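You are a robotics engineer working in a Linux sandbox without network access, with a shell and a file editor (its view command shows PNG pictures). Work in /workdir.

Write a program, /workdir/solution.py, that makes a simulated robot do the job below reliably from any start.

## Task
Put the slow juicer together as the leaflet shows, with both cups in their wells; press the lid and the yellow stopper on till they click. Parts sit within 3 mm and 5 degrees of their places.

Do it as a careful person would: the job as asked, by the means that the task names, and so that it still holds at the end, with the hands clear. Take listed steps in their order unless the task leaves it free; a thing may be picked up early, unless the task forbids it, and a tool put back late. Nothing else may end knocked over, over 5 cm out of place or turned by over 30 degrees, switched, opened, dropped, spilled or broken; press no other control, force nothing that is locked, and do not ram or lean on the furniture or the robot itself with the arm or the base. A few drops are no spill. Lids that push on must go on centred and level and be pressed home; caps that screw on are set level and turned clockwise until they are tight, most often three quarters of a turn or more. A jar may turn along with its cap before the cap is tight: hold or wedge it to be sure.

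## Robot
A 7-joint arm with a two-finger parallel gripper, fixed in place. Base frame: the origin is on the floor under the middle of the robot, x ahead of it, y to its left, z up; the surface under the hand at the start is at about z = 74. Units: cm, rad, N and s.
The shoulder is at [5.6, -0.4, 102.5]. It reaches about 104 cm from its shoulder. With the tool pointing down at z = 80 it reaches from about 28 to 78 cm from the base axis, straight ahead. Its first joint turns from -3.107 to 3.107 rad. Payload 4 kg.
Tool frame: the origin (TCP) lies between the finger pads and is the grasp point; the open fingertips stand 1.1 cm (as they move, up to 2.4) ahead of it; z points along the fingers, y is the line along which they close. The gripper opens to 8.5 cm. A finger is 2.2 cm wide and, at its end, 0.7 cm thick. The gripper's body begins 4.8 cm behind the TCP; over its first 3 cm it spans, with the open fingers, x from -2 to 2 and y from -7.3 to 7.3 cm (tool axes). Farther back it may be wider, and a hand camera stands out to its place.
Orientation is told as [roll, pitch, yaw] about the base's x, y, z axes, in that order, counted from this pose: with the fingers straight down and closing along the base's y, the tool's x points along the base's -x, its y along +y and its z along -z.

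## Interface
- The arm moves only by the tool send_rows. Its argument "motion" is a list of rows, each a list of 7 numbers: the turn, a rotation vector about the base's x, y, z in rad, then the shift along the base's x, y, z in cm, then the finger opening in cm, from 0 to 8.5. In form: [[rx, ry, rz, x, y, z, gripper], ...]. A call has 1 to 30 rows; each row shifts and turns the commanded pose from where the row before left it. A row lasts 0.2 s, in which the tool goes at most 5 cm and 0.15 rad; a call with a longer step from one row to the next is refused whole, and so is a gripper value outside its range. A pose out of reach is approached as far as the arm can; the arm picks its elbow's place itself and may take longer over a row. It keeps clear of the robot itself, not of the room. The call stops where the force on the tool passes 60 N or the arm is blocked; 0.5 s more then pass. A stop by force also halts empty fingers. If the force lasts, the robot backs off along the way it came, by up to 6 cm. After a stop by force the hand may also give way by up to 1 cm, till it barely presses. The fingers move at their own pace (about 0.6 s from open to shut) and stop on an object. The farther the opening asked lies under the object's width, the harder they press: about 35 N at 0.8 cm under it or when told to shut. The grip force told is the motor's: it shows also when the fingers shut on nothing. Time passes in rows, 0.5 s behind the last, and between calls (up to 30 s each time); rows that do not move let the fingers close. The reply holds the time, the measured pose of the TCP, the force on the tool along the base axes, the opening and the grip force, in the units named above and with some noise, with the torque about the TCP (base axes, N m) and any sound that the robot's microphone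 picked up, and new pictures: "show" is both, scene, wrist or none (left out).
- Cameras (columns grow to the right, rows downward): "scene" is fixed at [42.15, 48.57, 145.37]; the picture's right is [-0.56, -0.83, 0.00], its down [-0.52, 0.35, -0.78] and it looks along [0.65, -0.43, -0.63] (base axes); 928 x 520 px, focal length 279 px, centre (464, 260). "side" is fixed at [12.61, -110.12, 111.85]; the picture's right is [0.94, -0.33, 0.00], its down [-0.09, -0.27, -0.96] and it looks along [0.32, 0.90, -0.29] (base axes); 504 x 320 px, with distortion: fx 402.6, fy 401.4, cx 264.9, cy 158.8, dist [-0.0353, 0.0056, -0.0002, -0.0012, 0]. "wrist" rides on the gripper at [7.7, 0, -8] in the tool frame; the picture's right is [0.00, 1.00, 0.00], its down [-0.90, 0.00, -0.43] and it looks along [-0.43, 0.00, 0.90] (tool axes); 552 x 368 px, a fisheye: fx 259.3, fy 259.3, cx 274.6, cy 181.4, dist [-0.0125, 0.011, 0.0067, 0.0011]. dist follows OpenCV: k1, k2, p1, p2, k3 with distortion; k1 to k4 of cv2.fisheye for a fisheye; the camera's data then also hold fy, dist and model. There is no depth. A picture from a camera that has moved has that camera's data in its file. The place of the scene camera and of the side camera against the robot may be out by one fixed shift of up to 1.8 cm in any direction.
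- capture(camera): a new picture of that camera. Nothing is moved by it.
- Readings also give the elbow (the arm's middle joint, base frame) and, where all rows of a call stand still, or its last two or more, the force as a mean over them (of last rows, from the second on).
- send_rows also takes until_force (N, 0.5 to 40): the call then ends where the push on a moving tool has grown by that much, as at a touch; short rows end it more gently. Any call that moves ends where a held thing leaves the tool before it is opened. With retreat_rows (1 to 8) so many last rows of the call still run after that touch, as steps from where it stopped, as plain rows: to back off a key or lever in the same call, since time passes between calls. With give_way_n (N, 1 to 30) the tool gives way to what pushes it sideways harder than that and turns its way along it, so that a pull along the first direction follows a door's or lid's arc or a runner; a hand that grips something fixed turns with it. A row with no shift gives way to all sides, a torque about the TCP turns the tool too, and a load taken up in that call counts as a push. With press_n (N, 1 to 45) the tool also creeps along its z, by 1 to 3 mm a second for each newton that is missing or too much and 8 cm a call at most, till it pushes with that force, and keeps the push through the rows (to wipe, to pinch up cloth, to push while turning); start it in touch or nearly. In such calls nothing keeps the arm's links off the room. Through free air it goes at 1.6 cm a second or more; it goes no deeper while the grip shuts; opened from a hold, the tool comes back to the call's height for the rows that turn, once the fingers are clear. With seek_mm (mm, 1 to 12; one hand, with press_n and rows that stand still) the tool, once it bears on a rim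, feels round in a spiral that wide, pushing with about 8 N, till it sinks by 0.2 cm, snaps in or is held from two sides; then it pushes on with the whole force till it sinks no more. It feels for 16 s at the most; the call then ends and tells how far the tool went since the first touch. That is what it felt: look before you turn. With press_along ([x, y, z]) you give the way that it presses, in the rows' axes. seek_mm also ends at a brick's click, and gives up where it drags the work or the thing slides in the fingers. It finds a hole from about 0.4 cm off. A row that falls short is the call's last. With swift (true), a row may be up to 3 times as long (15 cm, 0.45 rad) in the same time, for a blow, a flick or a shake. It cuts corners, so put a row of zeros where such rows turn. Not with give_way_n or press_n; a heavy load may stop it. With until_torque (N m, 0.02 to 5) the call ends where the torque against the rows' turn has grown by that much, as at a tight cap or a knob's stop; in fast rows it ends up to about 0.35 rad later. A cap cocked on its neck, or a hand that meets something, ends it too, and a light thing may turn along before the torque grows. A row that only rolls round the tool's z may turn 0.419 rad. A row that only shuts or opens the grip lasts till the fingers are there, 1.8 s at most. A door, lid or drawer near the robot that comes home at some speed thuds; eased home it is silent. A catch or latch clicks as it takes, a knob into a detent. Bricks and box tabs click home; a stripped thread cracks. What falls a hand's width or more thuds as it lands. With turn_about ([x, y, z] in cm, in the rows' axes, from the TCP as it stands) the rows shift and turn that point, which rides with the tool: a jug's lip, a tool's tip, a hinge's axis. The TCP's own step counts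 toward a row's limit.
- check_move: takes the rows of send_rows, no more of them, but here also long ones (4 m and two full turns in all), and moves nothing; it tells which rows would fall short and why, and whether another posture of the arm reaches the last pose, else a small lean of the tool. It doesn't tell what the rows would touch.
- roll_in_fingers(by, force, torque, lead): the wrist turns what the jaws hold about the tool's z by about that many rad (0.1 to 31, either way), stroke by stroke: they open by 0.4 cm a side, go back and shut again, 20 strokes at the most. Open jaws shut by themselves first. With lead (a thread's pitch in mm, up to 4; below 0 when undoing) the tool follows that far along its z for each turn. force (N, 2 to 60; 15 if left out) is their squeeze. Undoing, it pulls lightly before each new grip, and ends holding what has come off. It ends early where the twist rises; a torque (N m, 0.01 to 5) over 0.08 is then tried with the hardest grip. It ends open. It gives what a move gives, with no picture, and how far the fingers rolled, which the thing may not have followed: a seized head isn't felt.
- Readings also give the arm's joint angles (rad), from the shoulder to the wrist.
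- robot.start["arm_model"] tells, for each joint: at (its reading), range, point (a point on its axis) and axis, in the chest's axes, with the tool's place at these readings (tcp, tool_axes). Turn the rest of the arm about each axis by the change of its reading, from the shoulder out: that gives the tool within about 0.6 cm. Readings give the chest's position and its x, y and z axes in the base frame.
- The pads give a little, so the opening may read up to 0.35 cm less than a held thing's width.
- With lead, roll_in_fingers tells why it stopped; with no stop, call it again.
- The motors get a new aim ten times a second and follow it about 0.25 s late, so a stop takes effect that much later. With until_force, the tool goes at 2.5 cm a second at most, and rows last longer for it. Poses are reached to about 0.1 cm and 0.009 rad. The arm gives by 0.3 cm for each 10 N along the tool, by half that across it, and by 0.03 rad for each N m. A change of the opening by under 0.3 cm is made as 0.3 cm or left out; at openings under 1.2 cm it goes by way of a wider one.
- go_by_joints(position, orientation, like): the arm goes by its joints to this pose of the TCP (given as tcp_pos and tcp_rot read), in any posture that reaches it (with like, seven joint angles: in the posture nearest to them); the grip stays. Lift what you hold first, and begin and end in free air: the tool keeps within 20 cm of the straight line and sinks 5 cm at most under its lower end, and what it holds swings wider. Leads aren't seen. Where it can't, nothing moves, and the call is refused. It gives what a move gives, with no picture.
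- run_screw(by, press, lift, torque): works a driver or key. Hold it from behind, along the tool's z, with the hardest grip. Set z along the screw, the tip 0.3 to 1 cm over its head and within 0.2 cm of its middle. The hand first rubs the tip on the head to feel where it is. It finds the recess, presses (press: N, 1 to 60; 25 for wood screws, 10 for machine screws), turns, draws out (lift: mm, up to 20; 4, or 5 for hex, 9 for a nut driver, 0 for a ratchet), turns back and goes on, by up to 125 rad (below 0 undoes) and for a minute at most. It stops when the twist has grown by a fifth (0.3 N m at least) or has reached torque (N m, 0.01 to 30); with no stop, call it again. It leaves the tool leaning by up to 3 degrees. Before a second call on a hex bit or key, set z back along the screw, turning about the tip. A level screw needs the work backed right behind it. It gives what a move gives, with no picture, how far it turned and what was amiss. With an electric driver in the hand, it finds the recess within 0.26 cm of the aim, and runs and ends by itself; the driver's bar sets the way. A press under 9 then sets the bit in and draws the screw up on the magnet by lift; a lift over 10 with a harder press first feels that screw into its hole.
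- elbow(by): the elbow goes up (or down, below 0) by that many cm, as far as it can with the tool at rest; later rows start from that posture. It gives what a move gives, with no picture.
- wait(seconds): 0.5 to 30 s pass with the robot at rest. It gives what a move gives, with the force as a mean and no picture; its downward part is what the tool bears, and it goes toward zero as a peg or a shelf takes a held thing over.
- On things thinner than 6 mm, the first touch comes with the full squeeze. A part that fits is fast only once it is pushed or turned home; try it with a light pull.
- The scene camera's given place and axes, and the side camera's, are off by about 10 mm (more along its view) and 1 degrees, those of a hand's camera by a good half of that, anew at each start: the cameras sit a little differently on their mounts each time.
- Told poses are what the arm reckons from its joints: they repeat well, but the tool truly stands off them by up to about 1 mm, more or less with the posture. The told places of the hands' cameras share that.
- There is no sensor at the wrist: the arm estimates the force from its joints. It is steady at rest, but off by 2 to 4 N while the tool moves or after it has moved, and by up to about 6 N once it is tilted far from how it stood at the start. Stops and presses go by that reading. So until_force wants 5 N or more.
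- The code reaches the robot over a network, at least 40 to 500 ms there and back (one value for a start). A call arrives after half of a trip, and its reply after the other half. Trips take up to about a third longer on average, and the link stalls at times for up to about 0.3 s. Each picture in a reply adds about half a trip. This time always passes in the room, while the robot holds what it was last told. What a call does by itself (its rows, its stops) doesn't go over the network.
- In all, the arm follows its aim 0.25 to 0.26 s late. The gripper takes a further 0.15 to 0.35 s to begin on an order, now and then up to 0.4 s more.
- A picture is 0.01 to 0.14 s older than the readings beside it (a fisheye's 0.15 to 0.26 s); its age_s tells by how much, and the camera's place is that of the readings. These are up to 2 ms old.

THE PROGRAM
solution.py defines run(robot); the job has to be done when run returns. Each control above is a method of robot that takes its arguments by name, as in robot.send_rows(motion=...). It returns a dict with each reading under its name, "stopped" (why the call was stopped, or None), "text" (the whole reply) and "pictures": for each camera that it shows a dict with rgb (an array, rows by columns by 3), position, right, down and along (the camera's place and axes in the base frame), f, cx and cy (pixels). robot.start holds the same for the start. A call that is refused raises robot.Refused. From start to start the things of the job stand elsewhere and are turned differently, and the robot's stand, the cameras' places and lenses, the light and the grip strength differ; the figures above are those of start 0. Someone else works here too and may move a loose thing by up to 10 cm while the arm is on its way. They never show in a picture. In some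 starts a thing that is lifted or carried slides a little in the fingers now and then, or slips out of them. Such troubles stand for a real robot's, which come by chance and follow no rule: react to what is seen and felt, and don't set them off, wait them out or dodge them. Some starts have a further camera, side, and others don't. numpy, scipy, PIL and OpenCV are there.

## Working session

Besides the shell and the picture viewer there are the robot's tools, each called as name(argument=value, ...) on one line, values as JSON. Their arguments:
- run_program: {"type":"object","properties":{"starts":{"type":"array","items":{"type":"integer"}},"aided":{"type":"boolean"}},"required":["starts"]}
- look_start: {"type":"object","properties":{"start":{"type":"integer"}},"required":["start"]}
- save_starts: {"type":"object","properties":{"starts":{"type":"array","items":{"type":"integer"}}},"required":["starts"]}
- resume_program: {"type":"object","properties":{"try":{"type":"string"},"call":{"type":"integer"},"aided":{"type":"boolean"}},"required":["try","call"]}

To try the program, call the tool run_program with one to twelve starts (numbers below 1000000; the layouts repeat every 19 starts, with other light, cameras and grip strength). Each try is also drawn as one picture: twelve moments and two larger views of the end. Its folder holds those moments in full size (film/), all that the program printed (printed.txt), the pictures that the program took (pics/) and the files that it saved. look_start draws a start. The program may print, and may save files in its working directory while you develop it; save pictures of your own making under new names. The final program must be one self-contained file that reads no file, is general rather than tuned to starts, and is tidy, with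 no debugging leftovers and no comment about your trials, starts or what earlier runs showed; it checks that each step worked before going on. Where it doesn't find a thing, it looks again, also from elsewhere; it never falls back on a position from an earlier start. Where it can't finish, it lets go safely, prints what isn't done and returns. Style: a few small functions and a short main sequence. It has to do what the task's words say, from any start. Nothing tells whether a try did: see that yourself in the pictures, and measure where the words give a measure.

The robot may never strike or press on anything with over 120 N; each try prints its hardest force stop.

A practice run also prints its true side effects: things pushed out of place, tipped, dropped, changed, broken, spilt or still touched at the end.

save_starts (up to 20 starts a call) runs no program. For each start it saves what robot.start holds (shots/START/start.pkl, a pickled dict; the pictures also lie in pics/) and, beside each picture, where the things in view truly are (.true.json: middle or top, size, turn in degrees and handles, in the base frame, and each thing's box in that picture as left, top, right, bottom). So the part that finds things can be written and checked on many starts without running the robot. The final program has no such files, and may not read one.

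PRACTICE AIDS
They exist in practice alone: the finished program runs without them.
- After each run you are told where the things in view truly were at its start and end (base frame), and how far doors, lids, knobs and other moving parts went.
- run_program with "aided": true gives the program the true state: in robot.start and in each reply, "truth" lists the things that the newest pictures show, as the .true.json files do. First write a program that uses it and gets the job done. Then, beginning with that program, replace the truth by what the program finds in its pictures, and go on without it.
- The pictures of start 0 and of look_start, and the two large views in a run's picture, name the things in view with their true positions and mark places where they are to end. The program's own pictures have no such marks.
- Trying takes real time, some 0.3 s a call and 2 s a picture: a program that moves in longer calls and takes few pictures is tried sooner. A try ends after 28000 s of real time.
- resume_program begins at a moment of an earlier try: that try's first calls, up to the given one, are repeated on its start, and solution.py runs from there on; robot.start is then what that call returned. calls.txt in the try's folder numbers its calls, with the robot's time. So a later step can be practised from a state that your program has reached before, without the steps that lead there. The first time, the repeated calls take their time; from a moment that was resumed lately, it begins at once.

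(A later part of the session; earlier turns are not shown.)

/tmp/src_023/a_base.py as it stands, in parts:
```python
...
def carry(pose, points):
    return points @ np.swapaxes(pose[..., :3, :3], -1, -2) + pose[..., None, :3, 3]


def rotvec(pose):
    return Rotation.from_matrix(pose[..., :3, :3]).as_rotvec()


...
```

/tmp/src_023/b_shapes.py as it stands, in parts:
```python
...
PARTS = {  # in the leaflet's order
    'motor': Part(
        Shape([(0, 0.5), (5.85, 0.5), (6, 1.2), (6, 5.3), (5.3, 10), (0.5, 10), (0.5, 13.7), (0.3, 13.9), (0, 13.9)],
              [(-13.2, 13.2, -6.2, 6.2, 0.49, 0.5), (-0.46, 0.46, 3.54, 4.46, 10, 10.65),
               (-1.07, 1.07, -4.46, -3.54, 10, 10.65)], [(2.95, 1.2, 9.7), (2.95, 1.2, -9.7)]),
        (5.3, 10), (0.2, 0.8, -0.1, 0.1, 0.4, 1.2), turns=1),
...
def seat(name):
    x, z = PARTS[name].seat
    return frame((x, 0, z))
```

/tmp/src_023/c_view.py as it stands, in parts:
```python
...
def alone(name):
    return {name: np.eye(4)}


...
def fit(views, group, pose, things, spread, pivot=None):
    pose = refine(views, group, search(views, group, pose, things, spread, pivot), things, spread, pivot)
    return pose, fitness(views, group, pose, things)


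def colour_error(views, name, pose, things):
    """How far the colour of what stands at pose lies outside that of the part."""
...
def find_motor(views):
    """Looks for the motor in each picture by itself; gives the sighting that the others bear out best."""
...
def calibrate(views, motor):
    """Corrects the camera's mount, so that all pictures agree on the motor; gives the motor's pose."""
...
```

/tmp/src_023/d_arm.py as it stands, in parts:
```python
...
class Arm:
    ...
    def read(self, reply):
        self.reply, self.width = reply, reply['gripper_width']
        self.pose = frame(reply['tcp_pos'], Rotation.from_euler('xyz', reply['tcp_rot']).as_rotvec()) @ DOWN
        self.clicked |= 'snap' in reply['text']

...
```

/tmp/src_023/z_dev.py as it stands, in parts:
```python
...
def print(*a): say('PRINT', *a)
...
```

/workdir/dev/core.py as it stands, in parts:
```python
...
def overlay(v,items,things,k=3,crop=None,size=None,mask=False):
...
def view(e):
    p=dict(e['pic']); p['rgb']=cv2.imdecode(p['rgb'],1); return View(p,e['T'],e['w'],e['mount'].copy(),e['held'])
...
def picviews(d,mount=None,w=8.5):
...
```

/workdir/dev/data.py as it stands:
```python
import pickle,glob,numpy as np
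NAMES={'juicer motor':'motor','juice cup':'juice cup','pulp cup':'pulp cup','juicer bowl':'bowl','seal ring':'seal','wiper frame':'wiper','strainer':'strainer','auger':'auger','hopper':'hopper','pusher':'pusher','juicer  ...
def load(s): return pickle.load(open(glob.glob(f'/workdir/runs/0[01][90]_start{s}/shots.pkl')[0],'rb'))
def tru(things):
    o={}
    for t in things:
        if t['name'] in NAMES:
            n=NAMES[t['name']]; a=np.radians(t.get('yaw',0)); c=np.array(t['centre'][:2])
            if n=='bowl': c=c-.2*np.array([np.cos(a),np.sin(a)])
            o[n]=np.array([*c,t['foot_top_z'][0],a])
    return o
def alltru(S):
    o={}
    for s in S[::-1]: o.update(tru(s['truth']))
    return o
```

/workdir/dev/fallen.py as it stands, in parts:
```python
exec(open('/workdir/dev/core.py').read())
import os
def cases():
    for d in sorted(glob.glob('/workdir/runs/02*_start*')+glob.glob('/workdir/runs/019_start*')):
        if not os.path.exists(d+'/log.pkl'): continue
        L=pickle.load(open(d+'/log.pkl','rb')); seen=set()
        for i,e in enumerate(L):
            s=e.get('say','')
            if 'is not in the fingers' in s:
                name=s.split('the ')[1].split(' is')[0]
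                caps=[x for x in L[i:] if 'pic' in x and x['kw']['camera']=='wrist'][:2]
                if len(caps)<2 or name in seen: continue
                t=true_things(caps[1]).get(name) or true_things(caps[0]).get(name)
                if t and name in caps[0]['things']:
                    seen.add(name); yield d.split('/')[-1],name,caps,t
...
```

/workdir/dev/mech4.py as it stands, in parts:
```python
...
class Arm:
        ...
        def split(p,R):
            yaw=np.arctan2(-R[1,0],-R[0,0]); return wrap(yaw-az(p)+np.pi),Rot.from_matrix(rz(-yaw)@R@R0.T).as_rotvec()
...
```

run_program(starts=[1088,2089,3090,4091,5092,6093,7094,8095,9096,10097,11098,12099])

```text
start 1088: the program ran to its end; ended at 618 s after 307 calls; force stops 0; side effects: none; picture: runs/024_start1088/film.png
truly, at the start (base frame, cm): juicer motor middle [35.9, -24.5, 80.9], turned 19.0 degrees; juice cup middle [30.5, -68.2, 78.4], turned -89.0 degrees; pulp cup middle [35.3, 23.6, 78.0], turned -3.0 degrees; juicer bowl middle [50.6, 8.9, 77.4], turned -87.0 degrees; seal ring middle [38.8, -48.7, 74.9], turned -89.0 degrees; wiper frame middle [36.4, -1.5, 77.3], turned -15.0 degrees; strainer middle [50.8, -48.6, 77.8], turned 23.0 degrees; auger middle [38.9, -57.7, 78.1], turned -89.0 degrees; hopper middle [33.7, 13.1, 76.2], turned 81.0 degrees; pusher middle [30.4, -56.7, 78.5], turned -89.0 degrees; juicer lid middle [50.0, -65.0, 78.3], turned -89.0 degrees; spout stopper middle [30.3, -48.7, 75.4], turned -89.0 degrees
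truly, at the end (base frame, cm): juicer motor middle [35.9, -24.5, 80.9], turned 19.0 degrees; juice cup middle [45.0, -21.4, 78.8], turned -32.0 degrees; pulp cup middle [26.7, -27.6, 78.8], turned -59.0 degrees; juicer bowl middle [36.2, -24.5, 87.0], turned 19.0 degrees; seal ring middle [36.0, -24.5, 85.8], turned -85.0 degrees; wiper frame middle [36.0, -24.5, 88.2], turned -69.0 degrees; strainer middle [35.9, -24.6, 88.7], turned 26.0 degrees; auger middle [36.0, -24.5, 89.0], turned -140.0 degrees; hopper middle [35.9, -24.6, 97.3], turned -35.0 degrees; pusher middle [35.9, -24.5, 97.0], turned -59.0 degrees; juicer lid middle [36.0, -24.5, 93.0], turned -34.0 degrees; spout stopper middle [43.5, -22.0, 87.6], turned 73.0 degrees; teal draining tray middle [41.7, 6.1, 74.6], turned -87.0 degrees; blue shorts middle [76.1, 22.8, 77.3], its own corners (two of the hem, then the upper outer ends) [[77.1, 27.4, 74.1], [64.2, 26.5, 74.1], [64.3, 16.0, 74.6], [79.1, 13.5, 74.2]], the middle of its top edge [68.5, 20.8, 74.1], 18% lying open
Trouble: the stopper is not between the fingers.
The juicer is put together.

start 2089: the program ran to its end; ended at 564 s after 282 calls; force stops 0; side effects: none; picture: runs/024_start2089/film.png
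truly, at the start (base frame, cm): juicer motor middle [40.5, 25.4, 80.9], turned 51.0 degrees; juice cup middle [62.4, -8.3, 78.4], turned -51.0 degrees; pulp cup middle [2.8, 51.6, 78.0], turned -152.0 degrees; juicer bowl middle [29.3, 55.9, 77.4], turned -40.0 degrees; seal ring middle [56.6, 12.1, 74.9], turned -51.0 degrees; wiper frame middle [28.2, 39.9, 77.3], turned -40.0 degrees; strainer middle [68.3, 20.7, 77.8], turned 98.0 degrees; auger middle [62.3, 5.2, 78.1], turned -51.0 degrees; hopper middle [18.4, 50.0, 76.2], turned -40.0 degrees; pusher middle [55.1, 0.6, 78.5], turned -51.0 degrees; juicer lid middle [75.6, 6.3, 78.3], turned -51.0 degrees; spout stopper middle [50.0, 6.8, 75.4], turned -51.0 degrees; teal draining tray middle [25.3, 47.5, 74.6], turned -40.0 degrees
truly, at the end (base frame, cm): juicer motor middle [40.5, 25.4, 80.9], turned 51.0 degrees; juice cup middle [46.5, 32.9, 78.8], turned -15.0 degrees; pulp cup middle [34.3, 17.9, 78.8], turned 139.0 degrees; juicer bowl middle [40.5, 25.6, 87.0], turned 51.0 degrees; seal ring middle [40.4, 25.4, 85.8], turned 56.0 degrees; wiper frame middle [40.6, 25.4, 88.2], turned -38.0 degrees; strainer middle [40.5, 25.3, 88.7], turned 121.0 degrees; auger middle [40.5, 25.4, 89.0], turned -24.0 degrees; hopper middle [18.4, 50.0, 76.2], turned -40.0 degrees; pusher middle [55.1, 0.6, 78.5], turned -51.0 degrees; juicer lid middle [75.5, 6.3, 78.3], turned -51.0 degrees; spout stopper middle [45.3, 31.6, 87.6], turned 13.0 degrees; blue draining tray middle [65.2, 6.3, 74.6], turned -51.0 degrees
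Trouble: the auger does not sit right.
Trouble: the auger is not between the fingers.
Trouble: the auger was not found.
Trouble: the auger was not found.
Trouble: the auger was not found.
Trouble: the auger was not found.
Trouble: the auger was not found.
Not in place: auger, lid, hopper, pusher.

start 3090: the program ran to its end; ended at 618 s after 295 calls; force stops 0; side effects: none; picture: runs/024_start3090/film.png
truly, at the start (base frame, cm): juicer motor middle [53.5, 37.7, 80.9], turned 22.0 degrees; juice cup middle [74.9, -7.3, 78.4], turned -46.0 degrees; pulp cup middle [15.9, 52.4, 78.4], turned -45.0 degrees; juicer bowl middle [35.5, 61.8, 77.4], turned -45.0 degrees; seal ring middle [67.5, 12.6, 74.9], turned -46.0 degrees; wiper frame middle [30.4, 43.7, 77.3], turned -81.0 degrees; strainer middle [80.8, 20.9, 77.8], turned -127.0 degrees; auger middle [73.7, 6.1, 78.1], turned -46.0 degrees; hopper middle [24.0, 57.0, 76.2], turned -45.0 degrees; pusher middle [66.9, 0.9, 78.5], turned -46.0 degrees; juicer lid middle [86.8, 8.4, 78.3], turned -46.0 degrees; spout stopper middle [61.4, 6.7, 75.4], turned -46.0 degrees
truly, at the end (base frame, cm): juicer motor middle [53.5, 37.7, 80.9], turned 22.0 degrees; juice cup middle [62.4, 41.3, 78.8], turned -1.0 degrees; pulp cup middle [44.5, 34.1, 78.8], turned -76.0 degrees; juicer bowl middle [53.6, 37.7, 87.0], turned 22.0 degrees; seal ring middle [53.4, 37.7, 85.8], turned -3.0 degrees; wiper frame middle [53.4, 37.7, 88.2], turned -66.0 degrees; strainer middle [53.5, 37.6, 88.7], turned -114.0 degrees; auger middle [53.4, 37.7, 89.0], turned -9.0 degrees; hopper middle [53.4, 37.7, 97.3], turned -24.0 degrees; pusher middle [53.4, 37.6, 97.0], turned -9.0 degrees; juicer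 lid middle [53.4, 37.6, 93.0], turned -16.0 degrees; spout stopper middle [60.8, 40.6, 87.6], turned -34.0 degrees; blue draining tray middle [76.6, 7.5, 74.6], turned -46.0 degrees
The juicer is put together.

start 4091: the program ran to its end; ended at 703 s after 289 calls; force stops 0; side effects: none; picture: runs/024_start4091/film.png
truly, at the start (base frame, cm): juicer motor middle [48.0, 27.0, 80.9], turned 80.0 degrees; juice cup middle [70.1, -14.1, 78.4], turned -41.0 degrees; pulp cup middle [0.0, 52.0, 78.0], turned -36.0 degrees; juicer bowl middle [28.4, 54.7, 77.4], turned -45.0 degrees; seal ring middle [60.9, 5.1, 74.9], turned -41.0 degrees; wiper frame middle [22.5, 35.9, 77.3], turned 26.0 degrees; strainer middle [71.4, 12.6, 77.8], turned -41.0 degrees; auger middle [67.7, -0.8, 78.1], turned -41.0 degrees; hopper middle [17.0, 49.9, 76.2], turned -45.0 degrees; pusher middle [61.4, -6.6, 78.5], turned -41.0 degrees; juicer lid middle [81.7, 2.5, 78.3], turned -35.0 degrees; spout stopper middle [55.4, -1.3, 75.4], turned -41.0 degrees; blue draining tray middle [70.5, 0.8, 74.6], turned -41.0 degrees
truly, at the end (base frame, cm): juicer motor middle [48.0, 27.0, 80.9], turned 80.0 degrees; juice cup middle [49.6, 36.5, 78.8], turned 16.0 degrees; pulp cup middle [46.3, 17.4, 78.8], turned -91.0 degrees; juicer bowl middle [48.0, 27.2, 87.0], turned 80.0 degrees; seal ring middle [48.0, 27.0, 85.8], turned -30.0 degrees; wiper frame middle [48.1, 26.9, 88.2], turned -5.0 degrees; strainer middle [48.0, 27.0, 88.7], turned -5.0 degrees; auger middle [48.0, 27.0, 89.0], turned 9.0 degrees; hopper middle [48.0, 27.0, 97.3], turned -33.0 degrees; pusher middle [48.0, 27.0, 97.0], turned 2.0 degrees; juicer lid middle [48.0,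 27.0, 93.0], turned -1.0 degrees; spout stopper middle [49.3, 34.8, 87.6], turned -50.0 degrees; blue draining tray middle [70.5, 0.8, 74.6], turned -41.0 degrees
The juicer is put together.

start 5092: the program ran to its end; ended at 644 s after 296 calls; force stops 0; side effects: none; picture: runs/024_start5092/film.png
truly, at the start (base frame, cm): juicer motor middle [49.9, -23.8, 80.9], turned 45.0 degrees; juice cup middle [31.7, -64.7, 78.4], turned -87.0 degrees; pulp cup middle [40.6, 26.9, 78.0], turned -128.0 degrees; juicer bowl middle [53.8, 8.6, 77.4], turned -90.0 degrees; seal ring middle [39.3, -44.9, 74.9], turned -87.0 degrees; wiper frame middle [40.8, -0.7, 77.3], turned -90.0 degrees; strainer middle [51.3, -45.4, 77.8], turned 69.0 degrees; auger middle [39.7, -53.9, 78.1], turned -87.0 degrees; hopper middle [42.3, 13.3, 76.2], turned -90.0 degrees; pusher middle [31.2, -53.2, 78.5], turned -87.0 degrees; juicer lid middle [51.0, -60.9, 78.3], turned -87.0 degrees; spout stopper middle [30.8, -45.2, 75.4], turned -87.0 degrees
truly, at the end (base frame, cm): juicer motor middle [49.9, -23.8, 80.9], turned 45.0 degrees; juice cup middle [56.7, -16.9, 78.8], turned -5.0 degrees; pulp cup middle [43.1, -30.7, 78.8], turned -150.0 degrees; juicer bowl middle [50.0, -23.7, 87.0], turned 46.0 degrees; seal ring middle [49.9, -23.8, 85.8], turned -29.0 degrees; wiper frame middle [50.0, -23.8, 88.2], turned -133.0 degrees; strainer middle [50.0, -23.9, 88.7], turned 86.0 degrees; auger middle [49.8, -23.8, 89.0], turned -40.0 degrees; hopper middle [49.9, -23.9, 97.3], turned 153.0 degrees; pusher middle [49.9, -23.8, 97.0], turned -50.0 degrees; juicer lid middle [49.9, -23.8, 93.0], turned -66.0 degrees; spout stopper middle [55.4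, -18.2, 87.6], turned 6.0 degrees; teal draining tray middle [44.8, 6.3, 74.6], turned -90.0 degrees
The juicer is put together.

start 6093: the program ran to its end; ended at 568 s after 292 calls; force stops 0; side effects: none; picture: runs/024_start6093/film.png
truly, at the start (base frame, cm): juicer motor middle [44.5, -22.9, 80.9], turned -147.0 degrees; juice cup middle [36.0, -65.8, 78.4], turned -82.0 degrees; pulp cup middle [30.2, 25.6, 78.0], turned -80.0 degrees; juicer bowl middle [53.8, 8.6, 77.4], turned -90.0 degrees; seal ring middle [41.8, -45.4, 74.9], turned -82.0 degrees; wiper frame middle [40.8, -0.7, 77.3], turned -90.0 degrees; strainer middle [54.6, -46.7, 77.8], turned -82.0 degrees; auger middle [43.0, -54.3, 78.1], turned -82.0 degrees; hopper middle [42.3, 13.3, 76.2], turned -90.0 degrees; pusher middle [34.5, -54.4, 78.5], turned -82.0 degrees; juicer lid middle [54.9, -60.2, 78.3], turned -82.0 degrees; spout stopper middle [33.4, -46.5, 75.4], turned -82.0 degrees; teal draining tray middle [44.8, 6.3, 74.6], turned -90.0 degrees
truly, at the end (base frame, cm): juicer motor middle [44.5, -22.9, 80.9], turned -147.0 degrees; juice cup middle [36.3, -28.0, 78.8], turned -27.0 degrees; pulp cup middle [52.6, -17.6, 78.8], turned -130.0 degrees; juicer bowl middle [44.3, -23.0, 87.0], turned -147.0 degrees; seal ring middle [44.5, -22.9, 85.8], turned -118.0 degrees; wiper frame middle [44.5, -22.9, 88.2], turned -148.0 degrees; strainer middle [44.5, -22.9, 88.7], turned -90.0 degrees; auger middle [44.5, -22.8, 89.0], turned -57.0 degrees; hopper middle [44.4, -22.9, 97.3], turned 161.0 degrees; pusher middle [44.5, -22.9, 97.0], turned -50.0 degrees; juicer lid middle [44.4, -22.8, 93.0], turned -58.0 degrees; spout stopper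 middle [37.8, -27.1, 87.6], turned -8.0 degrees; teal draining tray middle [44.8, 6.3, 74.6], turned -90.0 degrees
The juicer is put together.

start 7094: the program ran to its end; ended at 610 s after 287 calls; force stops 0; side effects: none; picture: runs/024_start7094/film.png
truly, at the start (base frame, cm): juicer motor middle [46.8, -13.5, 80.9], turned 3.0 degrees; juice cup middle [31.9, -47.1, 78.4], turned -93.0 degrees; pulp cup middle [32.6, 44.4, 78.0], turned 128.0 degrees; juicer bowl middle [53.8, 23.6, 77.4], turned -90.0 degrees; seal ring middle [41.3, -28.0, 74.9], turned -93.0 degrees; wiper frame middle [40.8, 14.3, 77.3], turned -90.0 degrees; strainer middle [50.6, -29.7, 77.8], turned -175.0 degrees; auger middle [40.9, -37.0, 78.1], turned -93.0 degrees; hopper middle [36.5, 27.6, 76.2], turned -30.0 degrees; pusher middle [32.4, -35.6, 78.5], turned -93.0 degrees; juicer lid middle [51.5, -45.0, 78.3], turned -93.0 degrees; spout stopper middle [32.8, -27.6, 75.4], turned -93.0 degrees; blue draining tray middle [43.8, -38.1, 74.6], turned -93.0 degrees; juicer leaflet middle [76.7, -8.4, 87.3], turned -87.0 degrees
truly, at the end (base frame, cm): juicer motor middle [46.8, -13.5, 80.9], turned 3.0 degrees; juice cup middle [56.4, -13.0, 78.8], turned -43.0 degrees; pulp cup middle [37.1, -14.0, 78.8], turned 41.0 degrees; juicer bowl middle [47.1, -13.5, 87.0], turned 3.0 degrees; seal ring middle [46.8, -13.5, 85.8], turned -13.0 degrees; wiper frame middle [46.9, -13.4, 88.2], turned -86.0 degrees; strainer middle [46.8, -13.6, 88.7], turned -157.0 degrees; auger middle [46.9, -13.5, 89.0], turned -65.0 degrees; hopper middle [46.8, -13.6, 97.3], turned -146.0 degrees; pusher middle [46.8, -13.5, 97.0], turned -61.0 degrees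; juicer lid middle [46.9, -13.6, 93.0], turned -67.0 degrees; spout stopper middle [54.8, -13.1, 87.6], turned -120.0 degrees; teal draining tray middle [44.8, 21.3, 74.6], turned -90.0 degrees; juicer leaflet middle [76.7, -8.4, 87.3], turned -87.0 degrees
The juicer is put together.

start 8095: the program ran to its end; ended at 599 s after 302 calls; force stops 0; side effects: none; picture: runs/024_start8095/film.png
truly, at the start (base frame, cm): juicer motor middle [46.7, 34.3, 80.9], turned 63.0 degrees; juice cup middle [66.5, -4.2, 78.4], turned -43.0 degrees; pulp cup middle [0.5, 62.8, 78.0], turned -175.0 degrees; juicer bowl middle [27.2, 61.2, 77.4], turned -41.0 degrees; seal ring middle [58.0, 15.3, 74.9], turned -43.0 degrees; wiper frame middle [24.1, 41.6, 77.3], turned -125.0 degrees; strainer middle [67.0, 24.4, 77.8], turned 75.0 degrees; auger middle [64.6, 9.2, 78.1], turned -43.0 degrees; hopper middle [16.1, 55.6, 76.2], turned -41.0 degrees; pusher middle [58.1, 3.7, 78.5], turned -43.0 degrees; juicer lid middle [77.6, 12.1, 78.3], turned -43.0 degrees; spout stopper middle [52.2, 9.1, 75.4], turned -43.0 degrees; teal draining tray middle [23.0, 52.9, 74.6], turned -41.0 degrees
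truly, at the end (base frame, cm): juicer motor middle [46.7, 34.3, 80.9], turned 63.0 degrees; juice cup middle [51.1, 42.9, 78.8], turned 5.0 degrees; pulp cup middle [42.3, 25.7, 78.8], turned 119.0 degrees; juicer bowl middle [46.8, 34.5, 87.0], turned 63.0 degrees; seal ring middle [46.6, 34.3, 85.8], turned 101.0 degrees; wiper frame middle [46.7, 34.3, 88.2], turned -112.0 degrees; strainer middle [46.8, 34.4, 88.7], turned 92.0 degrees; auger middle [46.7, 34.2, 89.0], turned 39.0 degrees; hopper middle [46.7, 34.2, 97.3], turned -148.0 degrees; pusher middle [46.7, 34.2, 97.0], turned -9.0 degrees; juicer lid middle [46.7, 34.3, 93.0], turned -9.0 degrees; spout stopper middle [50.2, 41.4, 87.6], turned -61.0 degrees; blue draining tray middle [67.4, 10.6, 74.6], turned -43.0 degrees
Trouble: the hopper is not between the fingers.
The juicer is put together.

start 9096: the program ran to its end; ended at 603 s after 287 calls; force stops 0; side effects: none; picture: runs/024_start9096/film.png
truly, at the start (base frame, cm): juicer motor middle [58.3, 13.9, 80.9], turned 46.0 degrees; juice cup middle [74.9, -16.6, 78.4], turned -51.0 degrees; pulp cup middle [19.6, 39.7, 78.4], turned -36.0 degrees; juicer bowl middle [37.6, 52.0, 77.4], turned -36.0 degrees; seal ring middle [69.1, 3.9, 74.9], turned -51.0 degrees; wiper frame middle [37.4, 36.0, 77.3], turned -36.0 degrees; strainer middle [80.7, 9.5, 77.8], turned -51.0 degrees; auger middle [74.8, -3.1, 78.1], turned -51.0 degrees; hopper middle [27.0, 45.5, 76.2], turned -36.0 degrees; pusher middle [67.6, -7.7, 78.5], turned -51.0 degrees; juicer lid middle [88.1, -2.0, 78.3], turned -51.0 degrees; spout stopper middle [62.6, -1.5, 75.4], turned -51.0 degrees
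truly, at the end (base frame, cm): juicer motor middle [58.3, 13.9, 80.9], turned 46.0 degrees; juice cup middle [65.1, 20.8, 78.8], turned -8.0 degrees; pulp cup middle [51.5, 7.0, 78.8], turned -90.0 degrees; juicer bowl middle [58.4, 14.0, 87.0], turned 46.0 degrees; seal ring middle [58.2, 13.8, 85.8], turned -58.0 degrees; wiper frame middle [58.4, 13.9, 88.2], turned -40.0 degrees; strainer middle [58.4, 13.8, 88.7], turned -41.0 degrees; auger middle [58.3, 13.9, 89.0], turned -54.0 degrees; hopper middle [58.3, 13.8, 97.3], turned -156.0 degrees; pusher middle [58.2, 13.8, 97.0], turned -29.0 degrees; juicer lid middle [58.3, 13.8, 93.0], turned -36.0 degrees; spout stopper middle [63.8, 19.5, 87.6], turned -3.0 degrees
The juicer is put together.

start 10097: the program ran to its end; ended at 641 s after 319 calls; force stops 0; side effects: none; picture: runs/024_start10097/film.png
truly, at the start (base frame, cm): juicer motor middle [59.1, 25.2, 80.9], turned -141.0 degrees; juice cup middle [75.7, -14.4, 78.4], turned -54.0 degrees; pulp cup middle [21.8, 59.1, 78.0], turned -58.0 degrees; juicer bowl middle [39.0, 51.2, 77.4], turned -45.0 degrees; seal ring middle [71.0, 6.3, 74.9], turned -54.0 degrees; wiper frame middle [34.8, 34.2, 77.3], turned 58.0 degrees; strainer middle [82.8, 11.3, 77.8], turned -54.0 degrees; auger middle [76.3, -0.9, 78.1], turned -54.0 degrees; hopper middle [25.2, 44.6, 76.2], turned 89.0 degrees; pusher middle [68.9, -5.2, 78.5], turned -54.0 degrees; juicer lid middle [89.6, -0.5, 78.3], turned -54.0 degrees; spout stopper middle [64.1, 1.3, 75.4], turned -54.0 degrees; teal draining tray middle [34.3, 43.2, 74.6], turned -45.0 degrees; juicer leaflet middle [78.4, 44.3, 87.3], turned -46.0 degrees
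truly, at the end (base frame, cm): juicer motor middle [59.1, 25.2, 80.9], turned -141.0 degrees; juice cup middle [51.5, 19.0, 78.8], turned -15.0 degrees; pulp cup middle [66.6, 31.3, 78.8], turned -109.0 degrees; juicer bowl middle [58.9, 25.0, 87.0], turned -140.0 degrees; seal ring middle [59.1, 25.2, 85.8], turned -76.0 degrees; wiper frame middle [59.1, 25.0, 88.2], turned 34.0 degrees; strainer middle [59.1, 25.1, 88.7], turned -11.0 degrees; auger middle [59.1, 25.2, 89.0], turned -29.0 degrees; hopper middle [59.0, 25.1, 97.3], turned -19.0 degrees; pusher middle [59.0, 25.1, 97.0], turned -20.0 degrees; juicer lid middle [59.1, 25.1, 93.0], turned -28.0 degrees; spout stopper middle [53.0, 20.1, 87.6], turned -30.0 degrees
Trouble: the bowl does not sit right.
The juicer is put together.

start 11098: the program ran to its end; ended at 634 s after 294 calls; force stops 0; side effects: none; picture: runs/024_start11098/film.png
truly, at the start (base frame, cm): juicer motor middle [58.4, 24.7, 80.9], turned -130.0 degrees; juice cup middle [74.5, -13.2, 78.4], turned -44.0 degrees; pulp cup middle [9.8, 48.2, 78.0], turned 117.0 degrees; juicer bowl middle [39.0, 51.2, 77.4], turned -45.0 degrees; seal ring middle [66.5, 6.5, 74.9], turned -44.0 degrees; wiper frame middle [35.6, 32.6, 77.3], turned 85.0 degrees; strainer middle [75.2, 13.9, 77.8], turned 141.0 degrees; auger middle [72.9, 0.2, 78.1], turned -44.0 degrees; hopper middle [27.6, 46.4, 76.2], turned -45.0 degrees; pusher middle [66.2, -5.1, 78.5], turned -44.0 degrees; juicer lid middle [85.9, 2.9, 78.3], turned -44.0 degrees; spout stopper middle [60.5, 0.4, 75.4], turned -44.0 degrees; teal draining tray middle [34.3, 43.2, 74.6], turned -45.0 degrees
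truly, at the end (base frame, cm): juicer motor middle [58.4, 24.7, 80.9], turned -130.0 degrees; juice cup middle [52.0, 17.4, 78.8], turned -18.0 degrees; pulp cup middle [64.6, 32.1, 78.8], turned 58.0 degrees; juicer bowl middle [58.3, 24.6, 87.0], turned -130.0 degrees; seal ring middle [58.4, 24.7, 85.8], turned 1.0 degrees; wiper frame middle [58.4, 24.8, 88.2], turned 49.0 degrees; strainer middle [58.5, 24.8, 88.7], turned 160.0 degrees; auger middle [58.4, 24.7, 89.0], turned -15.0 degrees; hopper middle [58.4, 24.7, 97.3], turned -153.0 degrees; pusher middle [58.3, 24.7, 97.0], turned -10.0 degrees; juicer lid middle [58.5, 24.7, 93.0], turned -15.0 degrees; spout stopper middle [53.3, 18.7, 87.6], turned -3.0 degrees; blue draining tray middle [75.7, 1.7, 74.6], turned -44.0 degrees
The juicer is put together.

start 12099: the program ran to its end; ended at 586 s after 293 calls; force stops 0; side effects: none; picture: runs/024_start12099/film.png
truly, at the start (base frame, cm): juicer motor middle [53.1, 28.5, 80.9], turned 62.0 degrees; juice cup middle [70.1, -9.3, 78.4], turned -46.0 degrees; pulp cup middle [10.7, 60.1, 78.0], turned -82.0 degrees; juicer bowl middle [31.9, 58.3, 77.4], turned -45.0 degrees; seal ring middle [62.6, 10.6, 74.9], turned -46.0 degrees; wiper frame middle [29.3, 42.5, 77.3], turned -45.0 degrees; strainer middle [71.4, 15.7, 77.8], turned -158.0 degrees; auger middle [68.9, 4.1, 78.1], turned -46.0 degrees; hopper middle [20.5, 53.5, 76.2], turned -45.0 degrees; pusher middle [62.1, -1.1, 78.5], turned -46.0 degrees; juicer lid middle [82.0, 6.4, 78.3], turned -46.0 degrees; spout stopper middle [56.5, 4.6, 75.4], turned -46.0 degrees; juicer leaflet middle [70.2, 51.8, 87.3], turned -49.0 degrees
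truly, at the end (base frame, cm): juicer motor middle [53.1, 28.5, 80.9], turned 62.0 degrees; juice cup middle [57.5, 37.0, 78.8], turned -2.0 degrees; pulp cup middle [48.5, 19.9, 78.8], turned -137.0 degrees; juicer bowl middle [53.2, 28.7, 87.0], turned 62.0 degrees; seal ring middle [53.1, 28.5, 85.8], turned -12.0 degrees; wiper frame middle [53.1, 28.4, 88.2], turned -118.0 degrees; strainer middle [53.1, 28.4, 88.7], turned -125.0 degrees; auger middle [53.1, 28.5, 89.0], turned -19.0 degrees; hopper middle [53.1, 28.5, 97.3], turned -158.0 degrees; pusher middle [53.0, 28.5, 97.0], turned -12.0 degrees; juicer lid middle [53.1, 28.5, 93.0], turned -21.0 degrees; spout stopper middle [56.8, 35.5, 87.6], turned -66.0 degrees; blue draining tray middle [71.7, 5.5, 74.6], turned -46.0 degrees
The juicer is put together.
```

```bash
cd /workdir; python - <<'E'
import glob,json,numpy as np,cv2
fs=sorted(glob.glob('runs/024_start2089/pics/*_wrist.json'))
print(' '.join('%s%s'%(f.split('/')[-1][:3],np.round(json.load(open(f))['position']).astype(int)) for f in fs[62:82]))
ims=[]
for f in fs[65:74]:
    im=cv2.imread(f[:-4]+'png'); cv2.putText(im,f.split('/')[-1][:3],(5,25),0,.9,(0,255,255),2); ims.append(im)
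cv2.imwrite('/tmp/a.png',cv2.resize(np.vstack([np.hstack(ims[i:i+3]) for i in (0,3,6)]),None,fx=.8,fy=.8,interpolation=cv2.INTER_AREA))
E
```

```text
225[ 52  19 108] 227[ 49  25 106] 229[69 13 97] 231[70  6 95] 234[70  6 91] 239[ 47  30 110] 241[ 47  30 106] 249[ 51  24 108] 251[ 47  30 106] 254[ 48  19 108] 256[ 47  26 106] 259[ 48  25 102] 262[ 44 -27 122] 264[ 53  -4 122] 266[ 49  20 122] 268[ 33  38 122] 271[ 10  47 122] 275[ 29 -50 122] 277[ 51 -32 122] 279[ 61  -5 122]
```

View /tmp/a.png

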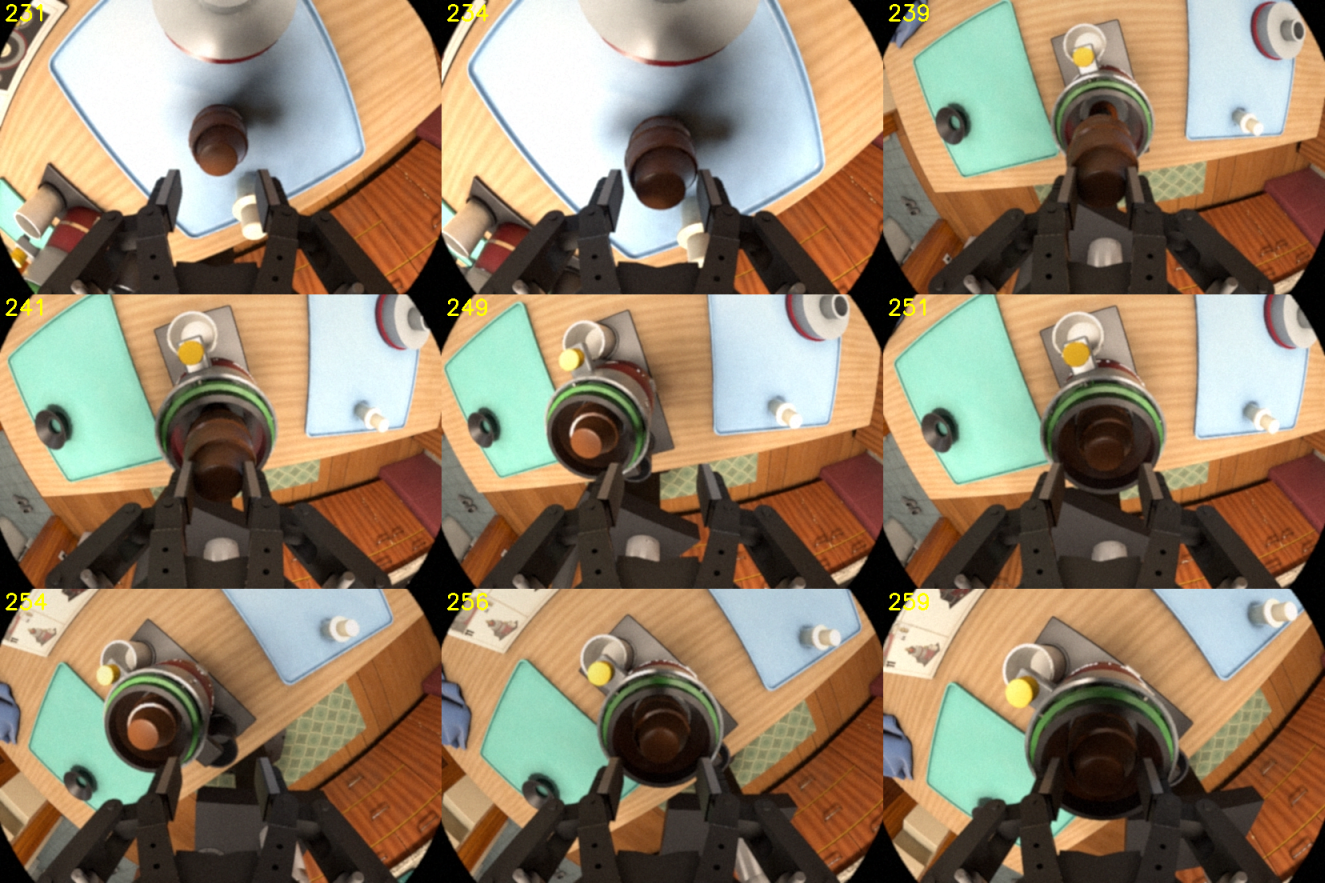

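```bash
cd /workdir; cat > dev/replay.py <<'E'
exec(open('/workdir/dev/core.py').read())
def bearings(run):
    mount=np.eye(4); ns,get=picviews(run,mount); ns=[n for n in ns if n]
    V=[get(n) for n in ns[:10]]; motor=calibrate(V,find_motor(V[:5])); return ns,get,motor
def built_to(name,motor):
    names=list(PARTS); return {n:motor@seat(n) for n in names[:names.index(name)]}
def seatfit(views,name,motor,things=None):
    things=things or built_to(name,motor); place=motor@seat(name); out=[]
    for scale in (1,3):
        p,s=fit(views,alone(name),place,things,np.multiply(scale,(0.2,0.2,0.3,0.04,0.04,0.04)))
        o=inv(place)@p; m=np.array([[0,0,PARTS[name].shape.height/2]]); out.append((p,s,(carry(o,m)-m)[0],norm(rotvec(o)[:2])))
    return out
E
cat > /tmp/t7.py <<'E'
exec(open('/workdir/dev/replay.py').read())
ns,get,motor=bearings('024_start2089'); print(motor[:3,3])
ims=[]
for nn in ((249,251),(249,251),(254,256),(249,251,254,256),(249,254),(266,264,268)):
    V=[get(n,5) for n in nn]; r=seatfit(V,'auger',motor)
    print(nn,*['%.2f %s %.3f |'%x[1:] for x in r])
    if len(ims)<4: ims+=[overlay(v,{'auger':r[1][0]},built_to('auger',motor),k=6,crop=1.5,size=350) for v in V[:2]]
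cv2.imwrite('/tmp/a.png',np.hstack(ims)[...,::-1])
E
OMP_NUM_THREADS=1 python /tmp/t7.py
```

```text
[40.44 25.42 73.92]
(249, 251) 0.28 [ 0.04 -0.23  0.26] 0.054 | 0.32 [-0.1  -0.12  0.18] 0.061 |
(249, 251) 0.32 [0.05 0.03 0.19] 0.054 | 0.33 [-0.01  0.07  0.17] 0.069 |
(254, 256) 0.32 [ 0.13 -0.12  0.23] 0.026 | 0.28 [-0.03 -0.12  0.26] 0.033 |
(249, 251, 254, 256) 0.28 [-0.01 -0.09  0.18] 0.035 | 0.29 [ 0.13 -0.03  0.18] 0.035 |
(249, 254) 0.42 [-0.1   0.02  0.18] 0.066 | 0.44 [-0.15  0.18  0.09] 0.092 |
(266, 264, 268) 0.41 [ 0.01 -0.11 -0.04] 0.009 | 0.41 [ 0.01 -0.1  -0.07] 0.011 |
```

View /tmp/a.png

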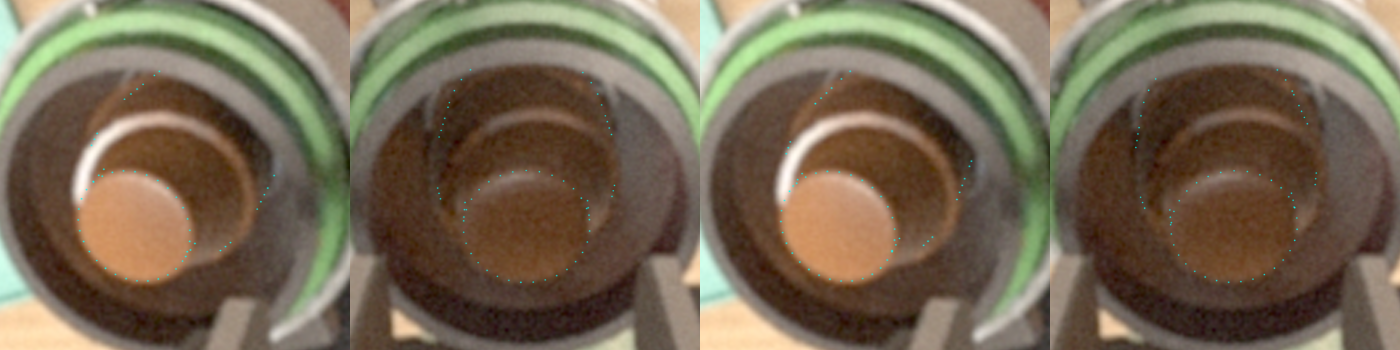

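```bash
cd /workdir; cat > /tmp/t8.py <<'E'
exec(open('/workdir/dev/replay.py').read())
names=list(PARTS); R={n:([],[]) for n in names[1:]}
for d in sorted(glob.glob('/workdir/runs/018_start*')+glob.glob('/workdir/runs/022_start71'))[int(sys.argv[1])::2]:
    L=pickle.load(open(d+'/log.pkl','rb')); name=None
    for i,e in enumerate(L):
        s=e.get('say','')
        if s.startswith('== '): name=s.split('sight ')[1].split(' err')[0].split(' posture')[0].strip()
        if ' seat ' in s and s.startswith('  #'):
            caps=[x for x in L[:i] if 'pic' in x][-2:]; V=[view(c) for c in caps]; motor=caps[-1]['things']['motor']
            k=names.index(name)
            for j,(n,present) in enumerate(((name,1),(names[min(k+1,11)],0))):
                if n==name and not present or n=='wiper' and present: continue
                th=built_to(n,motor); r=seatfit(V,n,motor,th); p,su,sh,ti=r[1] if r[1][1]>r[0][1]+.05 else r[0]
                R[n][present].append((su,su-colour_error(V,n,p,th),max(norm(sh[:2]),sh[2]-.03,5*ti)))
pickle.dump(R,open('/tmp/R%s.pkl'%sys.argv[1],'wb'))
E
(OMP_NUM_THREADS=1 python /tmp/t8.py 0 & OMP_NUM_THREADS=1 python /tmp/t8.py 1; wait); python - <<'E'
import pickle,numpy as np
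np.set_printoptions(precision=2,suppress=True,linewidth=200)
A,B=[pickle.load(open('/tmp/R%d.pkl'%k,'rb')) for k in (0,1)]
for n in A:
    for k,w in ((1,'present'),(0,'absent')):
        a=np.array(A[n][k]+B[n][k])
        if len(a): print('%-9s %-7s sure %.2f..%.2f  with colour %.2f..%.2f  err %.2f..%.2f'%(n,w,*np.c_[a.min(0),a.max(0)].ravel()))
E
```

```text
pulp cup  present sure 0.42..0.59  with colour 0.42..0.59  err 0.03..0.15
juice cup present sure 0.56..0.68  with colour 0.56..0.68  err 0.02..0.11
juice cup absent  sure 0.00..0.16  with colour -0.32..0.16  err 0.16..1.10
bowl      present sure 0.38..0.52  with colour 0.38..0.52  err 0.05..0.14
bowl      absent  sure 0.05..0.17  with colour -0.73..-0.08  err 0.18..0.53
stopper   present sure 0.46..0.59  with colour 0.46..0.59  err 0.09..0.41
stopper   absent  sure 0.11..0.26  with colour -0.26..-0.11  err 0.07..1.07
seal      present sure 0.56..0.65  with colour 0.56..0.65  err 0.07..0.20
seal      absent  sure 0.05..0.19  with colour -0.66..-0.25  err 0.11..0.60
wiper     absent  sure 0.11..0.18  with colour -0.61..-0.51  err 0.42..0.76
strainer  present sure 0.54..0.67  with colour 0.54..0.67  err 0.01..0.16
strainer  absent  sure 0.20..0.24  with colour -0.34..0.21  err 0.40..0.73
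auger     present sure 0.37..0.48  with colour 0.37..0.48  err 0.15..0.28
auger     absent  sure 0.17..0.28  with colour -0.51..0.28  err 0.58..1.60
lid       present sure 0.55..0.69  with colour 0.55..0.69  err 0.05..0.18
lid       absent  sure 0.11..0.18  with colour -0.14..0.15  err 0.28..0.74
hopper    present sure 0.35..0.43  with colour 0.35..0.43  err 0.09..0.23
hopper    absent  sure 0.27..0.32  with colour -0.16..0.14  err 0.15..0.24
pusher    present sure 0.63..0.69  with colour 0.54..0.68  err 0.06..0.12
pusher    absent  sure 0.08..0.15  with colour -0.18..-0.05  err 0.27..0.88
```

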